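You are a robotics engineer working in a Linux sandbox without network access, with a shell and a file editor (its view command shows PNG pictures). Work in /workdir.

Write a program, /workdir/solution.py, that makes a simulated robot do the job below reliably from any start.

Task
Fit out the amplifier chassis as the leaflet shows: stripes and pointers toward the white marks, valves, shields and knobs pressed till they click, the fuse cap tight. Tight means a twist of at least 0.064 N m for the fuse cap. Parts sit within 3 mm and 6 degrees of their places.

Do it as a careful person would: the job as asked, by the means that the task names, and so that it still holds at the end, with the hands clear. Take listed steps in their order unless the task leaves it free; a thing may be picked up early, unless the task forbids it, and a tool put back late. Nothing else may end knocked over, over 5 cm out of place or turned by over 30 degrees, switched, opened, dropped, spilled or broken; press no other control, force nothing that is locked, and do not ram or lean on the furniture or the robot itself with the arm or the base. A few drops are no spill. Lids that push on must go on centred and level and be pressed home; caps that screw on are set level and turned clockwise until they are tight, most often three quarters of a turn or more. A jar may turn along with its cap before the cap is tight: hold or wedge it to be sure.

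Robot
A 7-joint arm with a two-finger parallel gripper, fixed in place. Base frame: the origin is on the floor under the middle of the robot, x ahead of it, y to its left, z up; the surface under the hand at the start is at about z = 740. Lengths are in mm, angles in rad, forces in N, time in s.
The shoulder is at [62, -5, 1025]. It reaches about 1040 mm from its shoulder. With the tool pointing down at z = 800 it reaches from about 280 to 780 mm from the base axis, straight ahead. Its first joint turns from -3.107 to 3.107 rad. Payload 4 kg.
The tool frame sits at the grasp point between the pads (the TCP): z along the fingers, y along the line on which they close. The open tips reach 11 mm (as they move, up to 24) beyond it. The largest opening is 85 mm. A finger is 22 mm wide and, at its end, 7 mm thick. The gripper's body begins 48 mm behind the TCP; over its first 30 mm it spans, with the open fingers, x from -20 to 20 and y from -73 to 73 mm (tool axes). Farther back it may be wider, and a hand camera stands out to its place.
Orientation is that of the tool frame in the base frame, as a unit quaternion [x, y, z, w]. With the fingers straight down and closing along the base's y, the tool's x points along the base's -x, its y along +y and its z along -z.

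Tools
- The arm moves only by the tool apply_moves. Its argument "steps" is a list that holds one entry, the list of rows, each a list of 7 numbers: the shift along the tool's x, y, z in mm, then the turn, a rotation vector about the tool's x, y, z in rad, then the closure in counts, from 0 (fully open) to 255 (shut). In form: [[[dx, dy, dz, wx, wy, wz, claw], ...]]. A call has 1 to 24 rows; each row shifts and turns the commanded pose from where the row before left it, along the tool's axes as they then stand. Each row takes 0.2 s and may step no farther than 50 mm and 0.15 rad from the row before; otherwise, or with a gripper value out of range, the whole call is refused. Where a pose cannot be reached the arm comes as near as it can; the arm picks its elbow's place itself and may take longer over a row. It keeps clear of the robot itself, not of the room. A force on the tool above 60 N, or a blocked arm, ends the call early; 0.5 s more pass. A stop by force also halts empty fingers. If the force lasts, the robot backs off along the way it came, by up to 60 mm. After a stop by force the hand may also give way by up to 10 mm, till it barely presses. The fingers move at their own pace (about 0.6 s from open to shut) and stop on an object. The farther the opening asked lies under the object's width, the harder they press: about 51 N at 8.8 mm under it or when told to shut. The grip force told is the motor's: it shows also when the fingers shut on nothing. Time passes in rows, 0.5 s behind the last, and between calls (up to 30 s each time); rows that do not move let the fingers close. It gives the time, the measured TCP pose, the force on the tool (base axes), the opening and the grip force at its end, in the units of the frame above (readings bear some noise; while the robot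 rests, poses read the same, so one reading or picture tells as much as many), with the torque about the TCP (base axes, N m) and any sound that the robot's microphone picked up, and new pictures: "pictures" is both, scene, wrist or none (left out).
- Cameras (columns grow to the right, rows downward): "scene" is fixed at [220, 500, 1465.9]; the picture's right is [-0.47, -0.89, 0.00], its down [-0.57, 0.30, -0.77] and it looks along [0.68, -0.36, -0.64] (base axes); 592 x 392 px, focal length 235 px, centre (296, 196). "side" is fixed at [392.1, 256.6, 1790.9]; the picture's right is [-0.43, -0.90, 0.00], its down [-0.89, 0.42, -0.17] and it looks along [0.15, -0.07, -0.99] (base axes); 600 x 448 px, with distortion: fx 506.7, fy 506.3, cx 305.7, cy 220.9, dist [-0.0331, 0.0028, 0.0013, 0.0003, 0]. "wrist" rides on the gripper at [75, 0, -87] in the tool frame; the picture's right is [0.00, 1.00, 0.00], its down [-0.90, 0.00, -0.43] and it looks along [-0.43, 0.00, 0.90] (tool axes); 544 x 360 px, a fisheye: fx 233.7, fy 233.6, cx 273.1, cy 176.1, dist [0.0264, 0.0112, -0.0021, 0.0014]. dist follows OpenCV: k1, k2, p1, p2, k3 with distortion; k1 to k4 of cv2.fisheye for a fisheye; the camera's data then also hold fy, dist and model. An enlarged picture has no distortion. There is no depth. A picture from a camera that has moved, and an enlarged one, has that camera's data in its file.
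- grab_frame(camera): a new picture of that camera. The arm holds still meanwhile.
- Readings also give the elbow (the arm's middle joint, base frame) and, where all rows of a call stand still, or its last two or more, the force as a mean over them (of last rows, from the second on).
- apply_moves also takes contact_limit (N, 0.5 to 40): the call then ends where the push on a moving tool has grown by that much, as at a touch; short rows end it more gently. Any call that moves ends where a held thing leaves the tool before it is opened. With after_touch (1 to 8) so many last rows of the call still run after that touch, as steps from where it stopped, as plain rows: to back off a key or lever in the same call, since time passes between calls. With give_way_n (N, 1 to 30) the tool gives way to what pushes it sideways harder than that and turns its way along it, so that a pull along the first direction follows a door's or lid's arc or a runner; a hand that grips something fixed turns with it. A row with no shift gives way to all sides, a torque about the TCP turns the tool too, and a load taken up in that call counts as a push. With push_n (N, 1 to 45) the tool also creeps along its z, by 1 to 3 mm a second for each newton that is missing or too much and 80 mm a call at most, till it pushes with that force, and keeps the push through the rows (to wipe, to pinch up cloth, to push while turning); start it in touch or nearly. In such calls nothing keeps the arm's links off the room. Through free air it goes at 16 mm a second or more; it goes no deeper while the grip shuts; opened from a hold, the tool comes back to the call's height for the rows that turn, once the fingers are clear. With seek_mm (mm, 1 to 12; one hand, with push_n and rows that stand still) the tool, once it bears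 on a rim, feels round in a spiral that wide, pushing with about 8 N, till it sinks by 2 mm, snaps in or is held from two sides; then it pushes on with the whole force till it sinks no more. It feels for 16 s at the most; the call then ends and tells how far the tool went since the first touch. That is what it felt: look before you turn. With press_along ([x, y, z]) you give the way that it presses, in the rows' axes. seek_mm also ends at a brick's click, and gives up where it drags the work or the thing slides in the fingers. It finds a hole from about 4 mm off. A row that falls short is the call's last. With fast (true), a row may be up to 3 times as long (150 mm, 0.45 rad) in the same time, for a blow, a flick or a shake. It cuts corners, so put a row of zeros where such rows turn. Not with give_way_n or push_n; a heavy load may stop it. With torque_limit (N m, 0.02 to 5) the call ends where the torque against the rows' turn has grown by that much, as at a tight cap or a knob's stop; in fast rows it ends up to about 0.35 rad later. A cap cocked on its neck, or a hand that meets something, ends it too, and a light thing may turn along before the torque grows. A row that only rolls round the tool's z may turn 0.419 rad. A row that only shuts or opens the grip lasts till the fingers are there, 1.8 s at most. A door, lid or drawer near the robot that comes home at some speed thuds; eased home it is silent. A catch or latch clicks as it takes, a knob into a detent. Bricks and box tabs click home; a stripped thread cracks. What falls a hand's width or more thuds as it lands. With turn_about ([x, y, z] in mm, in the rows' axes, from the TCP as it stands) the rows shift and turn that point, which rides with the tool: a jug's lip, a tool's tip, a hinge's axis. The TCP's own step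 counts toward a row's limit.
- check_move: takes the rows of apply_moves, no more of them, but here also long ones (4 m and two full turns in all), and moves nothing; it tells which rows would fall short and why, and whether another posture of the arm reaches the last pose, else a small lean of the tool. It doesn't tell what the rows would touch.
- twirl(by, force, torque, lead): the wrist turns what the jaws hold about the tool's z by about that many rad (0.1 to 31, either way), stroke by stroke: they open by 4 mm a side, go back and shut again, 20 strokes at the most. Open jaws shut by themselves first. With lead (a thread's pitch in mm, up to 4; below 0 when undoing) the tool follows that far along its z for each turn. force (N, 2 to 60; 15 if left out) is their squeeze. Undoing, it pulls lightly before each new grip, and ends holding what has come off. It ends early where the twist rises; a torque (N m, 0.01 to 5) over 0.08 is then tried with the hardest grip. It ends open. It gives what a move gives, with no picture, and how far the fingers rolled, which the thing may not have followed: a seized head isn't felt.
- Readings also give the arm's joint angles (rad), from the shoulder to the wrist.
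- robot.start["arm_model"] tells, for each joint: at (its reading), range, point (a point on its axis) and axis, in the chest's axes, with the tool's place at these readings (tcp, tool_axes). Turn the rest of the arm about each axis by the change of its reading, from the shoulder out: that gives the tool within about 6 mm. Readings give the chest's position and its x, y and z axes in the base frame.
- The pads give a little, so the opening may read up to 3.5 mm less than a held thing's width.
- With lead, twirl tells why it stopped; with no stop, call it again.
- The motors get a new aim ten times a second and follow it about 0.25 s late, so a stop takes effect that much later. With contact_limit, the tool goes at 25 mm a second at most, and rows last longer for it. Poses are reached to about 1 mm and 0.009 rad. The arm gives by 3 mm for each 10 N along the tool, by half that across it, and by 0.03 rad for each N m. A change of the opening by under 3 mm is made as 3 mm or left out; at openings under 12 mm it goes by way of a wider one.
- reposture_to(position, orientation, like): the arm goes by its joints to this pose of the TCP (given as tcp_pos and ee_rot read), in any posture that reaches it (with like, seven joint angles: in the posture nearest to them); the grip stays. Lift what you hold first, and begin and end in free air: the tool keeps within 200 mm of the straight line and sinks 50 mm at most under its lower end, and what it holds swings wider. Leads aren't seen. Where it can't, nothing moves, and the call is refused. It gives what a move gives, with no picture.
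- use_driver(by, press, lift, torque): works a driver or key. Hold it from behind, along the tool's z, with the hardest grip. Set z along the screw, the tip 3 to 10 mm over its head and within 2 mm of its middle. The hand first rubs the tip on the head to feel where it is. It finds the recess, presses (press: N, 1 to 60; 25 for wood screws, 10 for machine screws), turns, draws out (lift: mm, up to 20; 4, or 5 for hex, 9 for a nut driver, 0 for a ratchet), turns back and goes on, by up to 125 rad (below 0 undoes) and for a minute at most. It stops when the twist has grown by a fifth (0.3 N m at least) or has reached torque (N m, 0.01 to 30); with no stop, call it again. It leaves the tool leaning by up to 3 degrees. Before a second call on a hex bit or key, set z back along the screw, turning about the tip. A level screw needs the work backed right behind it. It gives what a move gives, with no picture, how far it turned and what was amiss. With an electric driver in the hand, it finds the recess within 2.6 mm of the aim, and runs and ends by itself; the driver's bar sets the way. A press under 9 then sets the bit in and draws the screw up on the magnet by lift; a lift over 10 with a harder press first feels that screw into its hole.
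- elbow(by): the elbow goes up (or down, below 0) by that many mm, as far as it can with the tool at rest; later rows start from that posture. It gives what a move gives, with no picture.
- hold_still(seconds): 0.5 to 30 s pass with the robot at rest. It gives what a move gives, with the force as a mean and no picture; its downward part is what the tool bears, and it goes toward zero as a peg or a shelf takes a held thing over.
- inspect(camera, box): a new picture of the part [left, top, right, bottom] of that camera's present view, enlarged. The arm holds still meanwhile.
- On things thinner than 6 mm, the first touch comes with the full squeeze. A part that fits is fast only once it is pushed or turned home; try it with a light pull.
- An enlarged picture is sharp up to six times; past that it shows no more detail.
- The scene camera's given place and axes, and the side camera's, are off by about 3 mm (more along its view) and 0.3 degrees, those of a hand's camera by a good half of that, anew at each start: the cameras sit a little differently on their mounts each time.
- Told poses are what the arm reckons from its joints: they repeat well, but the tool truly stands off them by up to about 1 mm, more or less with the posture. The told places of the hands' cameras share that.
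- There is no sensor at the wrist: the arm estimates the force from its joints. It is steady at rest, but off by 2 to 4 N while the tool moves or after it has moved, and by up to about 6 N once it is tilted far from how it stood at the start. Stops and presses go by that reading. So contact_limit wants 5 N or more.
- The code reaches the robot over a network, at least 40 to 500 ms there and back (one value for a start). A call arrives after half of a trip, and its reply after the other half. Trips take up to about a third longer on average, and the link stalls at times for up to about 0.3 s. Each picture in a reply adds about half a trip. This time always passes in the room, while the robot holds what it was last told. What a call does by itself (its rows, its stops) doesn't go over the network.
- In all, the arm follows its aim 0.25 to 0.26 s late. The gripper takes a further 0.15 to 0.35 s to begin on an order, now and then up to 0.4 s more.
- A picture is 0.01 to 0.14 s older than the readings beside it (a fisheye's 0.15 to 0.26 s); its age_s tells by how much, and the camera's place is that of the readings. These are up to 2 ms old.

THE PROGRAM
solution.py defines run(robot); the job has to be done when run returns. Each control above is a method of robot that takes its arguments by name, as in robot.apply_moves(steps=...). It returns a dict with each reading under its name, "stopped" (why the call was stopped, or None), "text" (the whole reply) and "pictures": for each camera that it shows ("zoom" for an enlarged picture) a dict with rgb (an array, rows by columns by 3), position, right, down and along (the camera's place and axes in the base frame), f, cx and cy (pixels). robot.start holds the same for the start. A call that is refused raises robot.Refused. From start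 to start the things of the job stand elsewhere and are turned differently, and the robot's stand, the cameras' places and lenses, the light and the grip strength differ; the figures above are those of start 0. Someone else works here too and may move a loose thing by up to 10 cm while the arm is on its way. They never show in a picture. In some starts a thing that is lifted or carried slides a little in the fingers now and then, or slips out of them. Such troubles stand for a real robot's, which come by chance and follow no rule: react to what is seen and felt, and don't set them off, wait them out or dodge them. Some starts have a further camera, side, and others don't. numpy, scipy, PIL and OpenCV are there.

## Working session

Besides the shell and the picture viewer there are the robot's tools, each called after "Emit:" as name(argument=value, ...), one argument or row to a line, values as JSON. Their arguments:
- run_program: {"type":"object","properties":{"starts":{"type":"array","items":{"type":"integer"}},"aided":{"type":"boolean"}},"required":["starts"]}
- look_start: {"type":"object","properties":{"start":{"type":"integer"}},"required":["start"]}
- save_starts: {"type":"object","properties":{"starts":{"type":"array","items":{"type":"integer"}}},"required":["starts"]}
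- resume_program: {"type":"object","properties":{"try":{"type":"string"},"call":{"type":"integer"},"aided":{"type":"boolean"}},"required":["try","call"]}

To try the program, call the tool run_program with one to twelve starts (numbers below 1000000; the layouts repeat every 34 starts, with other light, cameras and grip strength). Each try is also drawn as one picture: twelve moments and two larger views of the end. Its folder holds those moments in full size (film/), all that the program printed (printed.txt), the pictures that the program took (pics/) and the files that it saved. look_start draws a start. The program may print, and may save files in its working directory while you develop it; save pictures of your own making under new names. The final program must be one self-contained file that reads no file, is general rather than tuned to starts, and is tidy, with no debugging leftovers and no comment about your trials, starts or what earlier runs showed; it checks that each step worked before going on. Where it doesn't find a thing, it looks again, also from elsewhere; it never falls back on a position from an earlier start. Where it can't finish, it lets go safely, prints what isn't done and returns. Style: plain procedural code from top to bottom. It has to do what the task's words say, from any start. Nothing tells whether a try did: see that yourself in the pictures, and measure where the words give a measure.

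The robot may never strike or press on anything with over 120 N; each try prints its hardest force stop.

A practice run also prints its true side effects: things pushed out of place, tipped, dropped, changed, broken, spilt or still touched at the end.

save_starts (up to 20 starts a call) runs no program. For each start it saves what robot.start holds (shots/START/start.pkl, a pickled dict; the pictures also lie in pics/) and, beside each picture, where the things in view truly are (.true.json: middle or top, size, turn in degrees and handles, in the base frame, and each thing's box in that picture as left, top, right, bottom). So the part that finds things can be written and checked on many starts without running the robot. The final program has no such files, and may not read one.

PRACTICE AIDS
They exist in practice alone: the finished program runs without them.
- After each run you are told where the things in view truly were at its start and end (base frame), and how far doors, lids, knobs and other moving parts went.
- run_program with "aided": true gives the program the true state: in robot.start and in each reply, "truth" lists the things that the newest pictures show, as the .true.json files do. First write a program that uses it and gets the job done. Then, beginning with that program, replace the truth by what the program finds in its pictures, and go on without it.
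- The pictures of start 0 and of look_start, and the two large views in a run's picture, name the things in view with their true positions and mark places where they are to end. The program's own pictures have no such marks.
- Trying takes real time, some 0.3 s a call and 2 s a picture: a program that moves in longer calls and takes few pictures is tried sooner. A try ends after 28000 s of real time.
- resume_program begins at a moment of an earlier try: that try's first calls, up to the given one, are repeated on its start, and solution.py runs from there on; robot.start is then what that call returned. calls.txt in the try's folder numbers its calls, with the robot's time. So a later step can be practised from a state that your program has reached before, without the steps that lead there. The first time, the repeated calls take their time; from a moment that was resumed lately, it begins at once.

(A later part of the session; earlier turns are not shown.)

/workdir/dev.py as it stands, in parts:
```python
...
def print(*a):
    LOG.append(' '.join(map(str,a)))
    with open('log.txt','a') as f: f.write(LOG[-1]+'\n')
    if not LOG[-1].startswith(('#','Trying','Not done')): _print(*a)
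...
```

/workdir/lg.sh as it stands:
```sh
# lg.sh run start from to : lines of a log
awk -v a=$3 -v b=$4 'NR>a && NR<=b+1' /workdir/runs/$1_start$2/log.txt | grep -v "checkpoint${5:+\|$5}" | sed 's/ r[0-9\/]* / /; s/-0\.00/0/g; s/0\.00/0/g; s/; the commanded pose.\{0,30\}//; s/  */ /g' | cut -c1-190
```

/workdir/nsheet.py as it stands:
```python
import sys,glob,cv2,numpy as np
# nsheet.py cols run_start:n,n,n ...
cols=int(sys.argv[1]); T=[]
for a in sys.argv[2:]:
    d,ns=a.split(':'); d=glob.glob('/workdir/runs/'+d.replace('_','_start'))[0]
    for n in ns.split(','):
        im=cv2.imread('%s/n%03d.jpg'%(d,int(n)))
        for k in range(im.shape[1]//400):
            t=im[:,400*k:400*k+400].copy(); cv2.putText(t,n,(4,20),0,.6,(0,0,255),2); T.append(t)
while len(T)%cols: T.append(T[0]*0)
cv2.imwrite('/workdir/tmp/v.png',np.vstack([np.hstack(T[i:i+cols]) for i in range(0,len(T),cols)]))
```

```bash
cd /workdir; cat > touch.py <<'E'
import sys,glob,re
for f in sorted(sum([glob.glob('runs/%s_start*/log.txt'%r) for r in sys.argv[2:]],[])):
    out=[];kind=None;cur=None
    for l in open(f):
        w=l.split()
        if len(w)<6 or w[0][0]!='#': continue
        t=w[4]
        if t=='plan': kind=w[5]; first=True
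        if kind not in sys.argv[1].split(','): continue
        if t=='touched': cur='%s%s%s:%s'%('' if first else '+',kind[:3],w[0],w[5]); first=False; F=0
        if t=='sought' and cur: cur+='>s'+w[5]
        if t=='lean' and cur: F=max(F,float(re.findall(r'([-\d.]+)\] *(?:snap)* *$',l)[0])); dz=re.findall(r'([-\d.]+) *\] \[',l)[0]
        if t=='height' and cur: out.append(cur+'/%.0fN%s'%(F,'*' if w[5]=='True' else '(%s)'%dz)); cur=None
    if out: print(f[5:17],' '.join(out[:14]))
E
python3 touch.py power,rectifier 019 020; echo;  python3 touch.py preamp 019 020; echo; python3 touch.py shield 019; echo; python3 touch.py knob 019 020
```

```text
019_start112 pow#112:7.27/14N* pow#138:7.59/16N*
019_start114 rec#52:8.74/18N(-2.4) +rec#60:9.32>s5.74/17N(-0.6) +rec#69:14.74>s9.53/18N(-2.) +rec#79:15.34>s15.85/19N(0.) rec#100:7.00/15N(-1.5) +rec#108:6.70>s5.52/18N(-1.1) +rec#117:8.13>s3.65/43N(-3.1) +rec#132:-0.31/44N(-1.2) rec#158:-1.65/0N(-4.3) +rec#164:-3.17/4N(-2.6) +rec#170:-2.40/3N(-3.1) +rec#176:-1.61/2N(-4.2) pow#199:6.89/16N* rec#236:10.35/18N(-4.8)
020_start136 rec#28:11.35/24N* pow#42:6.57/17N* pow#90:9.30/20N*
020_start139 rec#30:14.21/22N(-4.2) +rec#40:14.65>s9.48/20N(-0.6) +rec#49:14.68>s11.16/21N(-2.5) pow#68:6.41/20N* pow#80:6.95/16N* rec#122:5.96/17N*
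020_start143 rec#28:9.02/39N(-13.2) +rec#43:10.70>s8.94/27N* pow#58:5.82/18N* pow#100:10.38/44N(-18.) +pow#117:10.46>s10.08/21N(-0.4) +pow#126:5.79/9N*

019_start112 pre#151:7.95/12N* pre#164:-1.80/4N(-2.4) pre#183:6.53/15N* pre#202:5.50/17N(-0.1) +pre#210:5.36>s1.66/15N*
019_start114 pre#285:7.77/14N* pre#298:7.18/11N* pre#311:4.24/40N(-0.5) pre#342:5.52/18N*
020_start136 pre#138:6.63/11N* pre#149:5.69/12N* pre#193:6.08/11N*
020_start139 pre#135:7.17/12N* pre#147:5.41/50N(-3.4) +pre#161:6.46>s2.77/11N* pre#198:8.15/12N*
020_start143 pre#137:6.31/11N* pre#148:5.64/15N* pre#166:5.90/20N*

019_start112 shi#223:6.44/28N* shi#239:4.59/43N(-4.6) shi#261:6.80/17N(-0.2) +shi#269:6.67>s0.07/24N* shi#291:1.26/30N*
019_start114 shi#365:6.08/20N* shi#385:6.78/30N* shi#414:3.56/5N*

019_start112 kno#827:-2.03/0N(-6.6) +kno#836:-1.88/0N(-7.8) kno#927:11.68>s3.05/23N* kno#941:3.26/24N*
019_start114 kno#755:1.56/21N*
020_start144 kno#58:9.77/14N(-15.7) +kno#69:4.26/5N(-9.5) kno#88:2.84/22N*
020_start148 kno#66:2.23/19N* kno#92:12.79/20N(-0.1) +kno#100:12.81>s2.32/49N(-4.8)
020_start153 kno#244:8.85/34N(-12.9) kno#268:1.09/32N(-5.2) kno#285:1.72/27N*
```

```bash
cd /workdir; sh lg.sh 020 136 99 106 'stripe\|lean' | cut -c1-150; echo ...; sh lg.sh 020 136 154 190 'stripe\|lean\|still\|sweep\|refit\|candidate' | cut -c1-150; echo; sh lg.sh 020 139 85 119 'lean\|still' | cut -c1-150
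```

```text
#100 c269 t601 plan preamp 1.80 2,120 <-7.8 13.5 39.2 z(0.43 -0.75 -0.50) yaw120.0> -136,-35
#101 c274 t610 still there preamp 0.03 0.08 <674.6 403.6 743.8 z(-0.15 -0.73 0.67) yaw-14.6>
#102 c279 t619 still there preamp 0.03 0.39 <674.6 403.7 743.5 z(-0.15 -0.73 0.67) yaw-14.6>
#103 c285 t631 examine preamp 0.05 <667.4 412.0 750.3 z(-0.03 -0.87 0.49) yaw-6.4>
Trying again: the preamp is no longer where it was.
#106 c296 t654 refit rack 0.82 <-1.5 -0.1 0.0 z(0 0 1.00) yaw-1.0>
...
#155 c443 t987 plan preamp 0.45 1,27 <-3.2 12.0 60.5 z(0.07 -0.25 -0.97) yaw105.0> -24,-35
#157 c451 t1003 met [ 1.51 -0.57 -20.88] [0.9, 2.3, 3.3]
#158 c462 t1028 examine preamp 0.10 <524.8 399.7 760.3 z(0.93 0.08 -0.36) yaw-177.8>
Trying again: the hand met something on its way to the preamp.
#167 c484 t1089 examine shield 0.11 <557.6 365.6 758.7 z(0.03 -0.99 -0.16) yaw0.7>
#173 c491 t1111 examine preamp 0.57 <584.0 382.0 749.7 z(-1.00 0.02 0) yaw-91.1>
#175 c501 t1138 examine fuse 0.10 <716.5 349.0 738.1 z(-0.88 0.40 0.25) yaw18.0>
#177 c509 t1164 examine fuse 0.14 <658.5 536.2 764.3 z(0.94 0.18 -0.28) yaw160.3>
#179 c517 t1182 examine fuse 0.16 <557.8 357.2 762.8 z(0.64 0.65 -0.40) yaw177.0>
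#182 c517 t1182 plan preamp 0.72 23,25 <3.2 12.0 49.5 z(-0.07 -0.25 -0.97) yaw75.0> -24,-35
#184 c525 t1202 met [ 1.65 0.14 -25.56] [1.8, 1.8, 1.5]
#185 c536 t1229 examine preamp 0.61 <584.0 382.3 749.7 z(-1.00 0.02 -0.01) yaw-93.2>
Trying again: the hand met something on its way to the preamp.
#188 c537 t1231 plan preamp -0.09 19,160 <21.1 5.6 29.0 z(-0.97 -0.26 0) yaw-165.0> -24,-35
#190 c549 t1254 gripped preamp 20.70 20.80

#85 c210 t381 height True <1.2 -0.5 0.3 z(-0.01 0 1.00) yaw-0.1>
#87 c213 t385 plan rectifier 4.03 14,60 <7.2 -12.4 77.4 z(-0.43 0.75 -0.50) yaw-60.0> None
#89 c223 t400 gripped rectifier 38.50 38.40
#90 c227 t405 grip rectifier [0.21 0.24 0.21] 0 78.64 <0.3 0.4 0.8 z(0 0 1.00) yaw-0.0> <394.0 523.1 769.7 z(0.01 0 1.00) yaw0.1>
#91 c229 t409 put down 2.06 [-1.4, -0.3, 1.2]
#92 c241 t429 examine rectifier 0.28 <392.8 522.9 740.5 z(0.01 0 1.00) yaw-10.6>
#93 c241 t429 stripe [0. 0.25 0. ] [ 0.02 0.65 -0.94]
#94 c244 t437 stripe [0. 0.25 0. 0. ] [ 0.02 0.65 -0.94 0.18]
#95 c249 t445 stripe [0. 0.25 0. 0. 0. ] [ 0.02 0.65 -0.94 0.18 0.16]
#97 c249 t445 plan rectifier 3.86 16,44 <11.2 -6.5 76.2 z(-0.61 0.35 -0.71) yaw-30.0> None
#99 c258 t461 gripped rectifier 38.10 38.40
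#100 c262 t465 grip rectifier [0.15 0.2 0.2 ] 0 66.73 <-0.1 0.8 0.6 z(0 0 1.00) yaw-0.0> <424.4 403.1 770.0 z(0.01 0 1.00) yaw0.2>
#101 c264 t470 put down 0.62 [-3.9, -0.1, 1.3]
#102 c274 t492 examine rectifier 0.27 <423.1 403.2 740.1 z(0 0.02 1.00) yaw-21.4>
#103 c274 t492 stripe [0. 0.05 0. ] [-0.87 0.36 -0.03]
#104 c279 t510 stripe [0. 0.05 0. 0. ] [-0.87 0.36 -0.03 0.93]
#105 c281 t514 stripe [0. 0. 0. 0. 0.26] [ 0.31 0.36 -0.65 -0.93 0.65]
#107 c281 t514 plan rectifier 3.92 17,62 <9.0 -2.4 75.4 z(-0.84 0.22 -0.50) yaw-15.0> None
#109 c293 t536 gripped rectifier 36.70 38.40
#110 c297 t540 grip rectifier [0.31 0.33 0.13] 0 79.09 <-0.2 0.9 1.4 z(0.01 0 1.00) yaw-0.0> <374.2 463.7 770.8 z(0.01 0 1.00) yaw-30.2>
#111 c299 t545 put down 1.81 [-3.1, -0.1, 0.7]
#112 c310 t566 examine rectifier 0.27 <373.5 462.8 739.8 z(0 0.01 1.00) yaw-32.1>
#113 c310 t566 stripe [0. 0.35 0. ] [-0.04 0.71 -0.53]
#114 c315 t580 stripe [0. 0.35 0. 0. ] [-0.04 0.71 -0.53 -0.56]
#115 c317 t587 stripe [0. 0.33 0. 0. 1.07] [ 0. 0.68 -0.49 -0.6 0.62]
#117 c317 t587 plan rectifier 1.61 3,18 <-0.4 0.4 81.1 z(0.18 -0.18 -0.97) yaw135.0> 61,42
#119 c326 t605 gripped rectifier 38.10 38.40
```

```bash
cd /workdir; export OMP_NUM_THREADS=1 OPENBLAS_NUM_THREADS=1; sh lg.sh 020 139 74 86 'lean' | cut -c1-150 | head -0; grep -n "examine rect\|stripe" runs/020_start139/log.txt | head -8 | cut -c1-140;  sh lg.sh 020 139 50 58 'lean' | cut -c1-150; python3 nsheet.py 5 020_139:92,102 020_136:101,103,158,185; python3 -c "
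import cv2; im=cv2.imread('tmp/v.png'); cv2.imwrite('tmp/v.png',cv2.resize(im,None,fx=.8,fy=.8,interpolation=cv2.INTER_AREA))"
```

```text
9:#8 c30 t74 r95/18 examine rectifier 0.35 <571.9 -192.1 749.3 z(-0.00 -0.00 1.00) yaw-17.5>
10:#9 c30 t74 r95/18 stripe [0.   0.   1.14] [-0.59 -0.21  0.67]
11:#10 c32 t76 r98/18 stripe [0.   0.   1.14 0.76] [-0.59 -0.21  0.67  0.54]
14:#13 c39 t94 r121/24 stripe [1.63 0.   0.  ] [ 0.81 -0.22 -0.73]
17:#16 c47 t110 r138/25 stripe [0.   0.   1.83] [-0.71 -0.25  0.71]
18:#17 c49 t114 r142/25 stripe [0.   0.   1.83 2.76] [-0.71 -0.25  0.71  0.97]
58:#57 c144 t286 r371/39 examine rectifier 0.33 <421.1 433.2 740.7 z(-0.00 0.00 1.00) yaw4.6>
59:#58 c144 t286 r371/39 stripe [0.   0.48 0.  ] [-0.64  0.67  0.46]
#50 c124 t256 sought 11.16 None [-3.3, -7.8, -3.6]
#54 c130 t262 grip rectifier [0.08 0.16 0.1 ] 0 37.33 <0.5 -0.2 0.2 z(0 0 1.00) yaw0.0> <594.9 110.0 795.5 z(-0.01 -0.03 1.00) yaw86.1>
#55 c130 t262 height False <-5.4 3.8 8.6 z(-0.03 0.01 1.00) yaw-3.9>
Trying again: the rectifier would not go into its seat.
#57 c144 t286 examine rectifier 0.33 <421.1 433.2 740.7 z(0 0 1.00) yaw4.6>
#58 c144 t286 stripe [0. 0.48 0. ] [-0.64 0.67 0.46]
```

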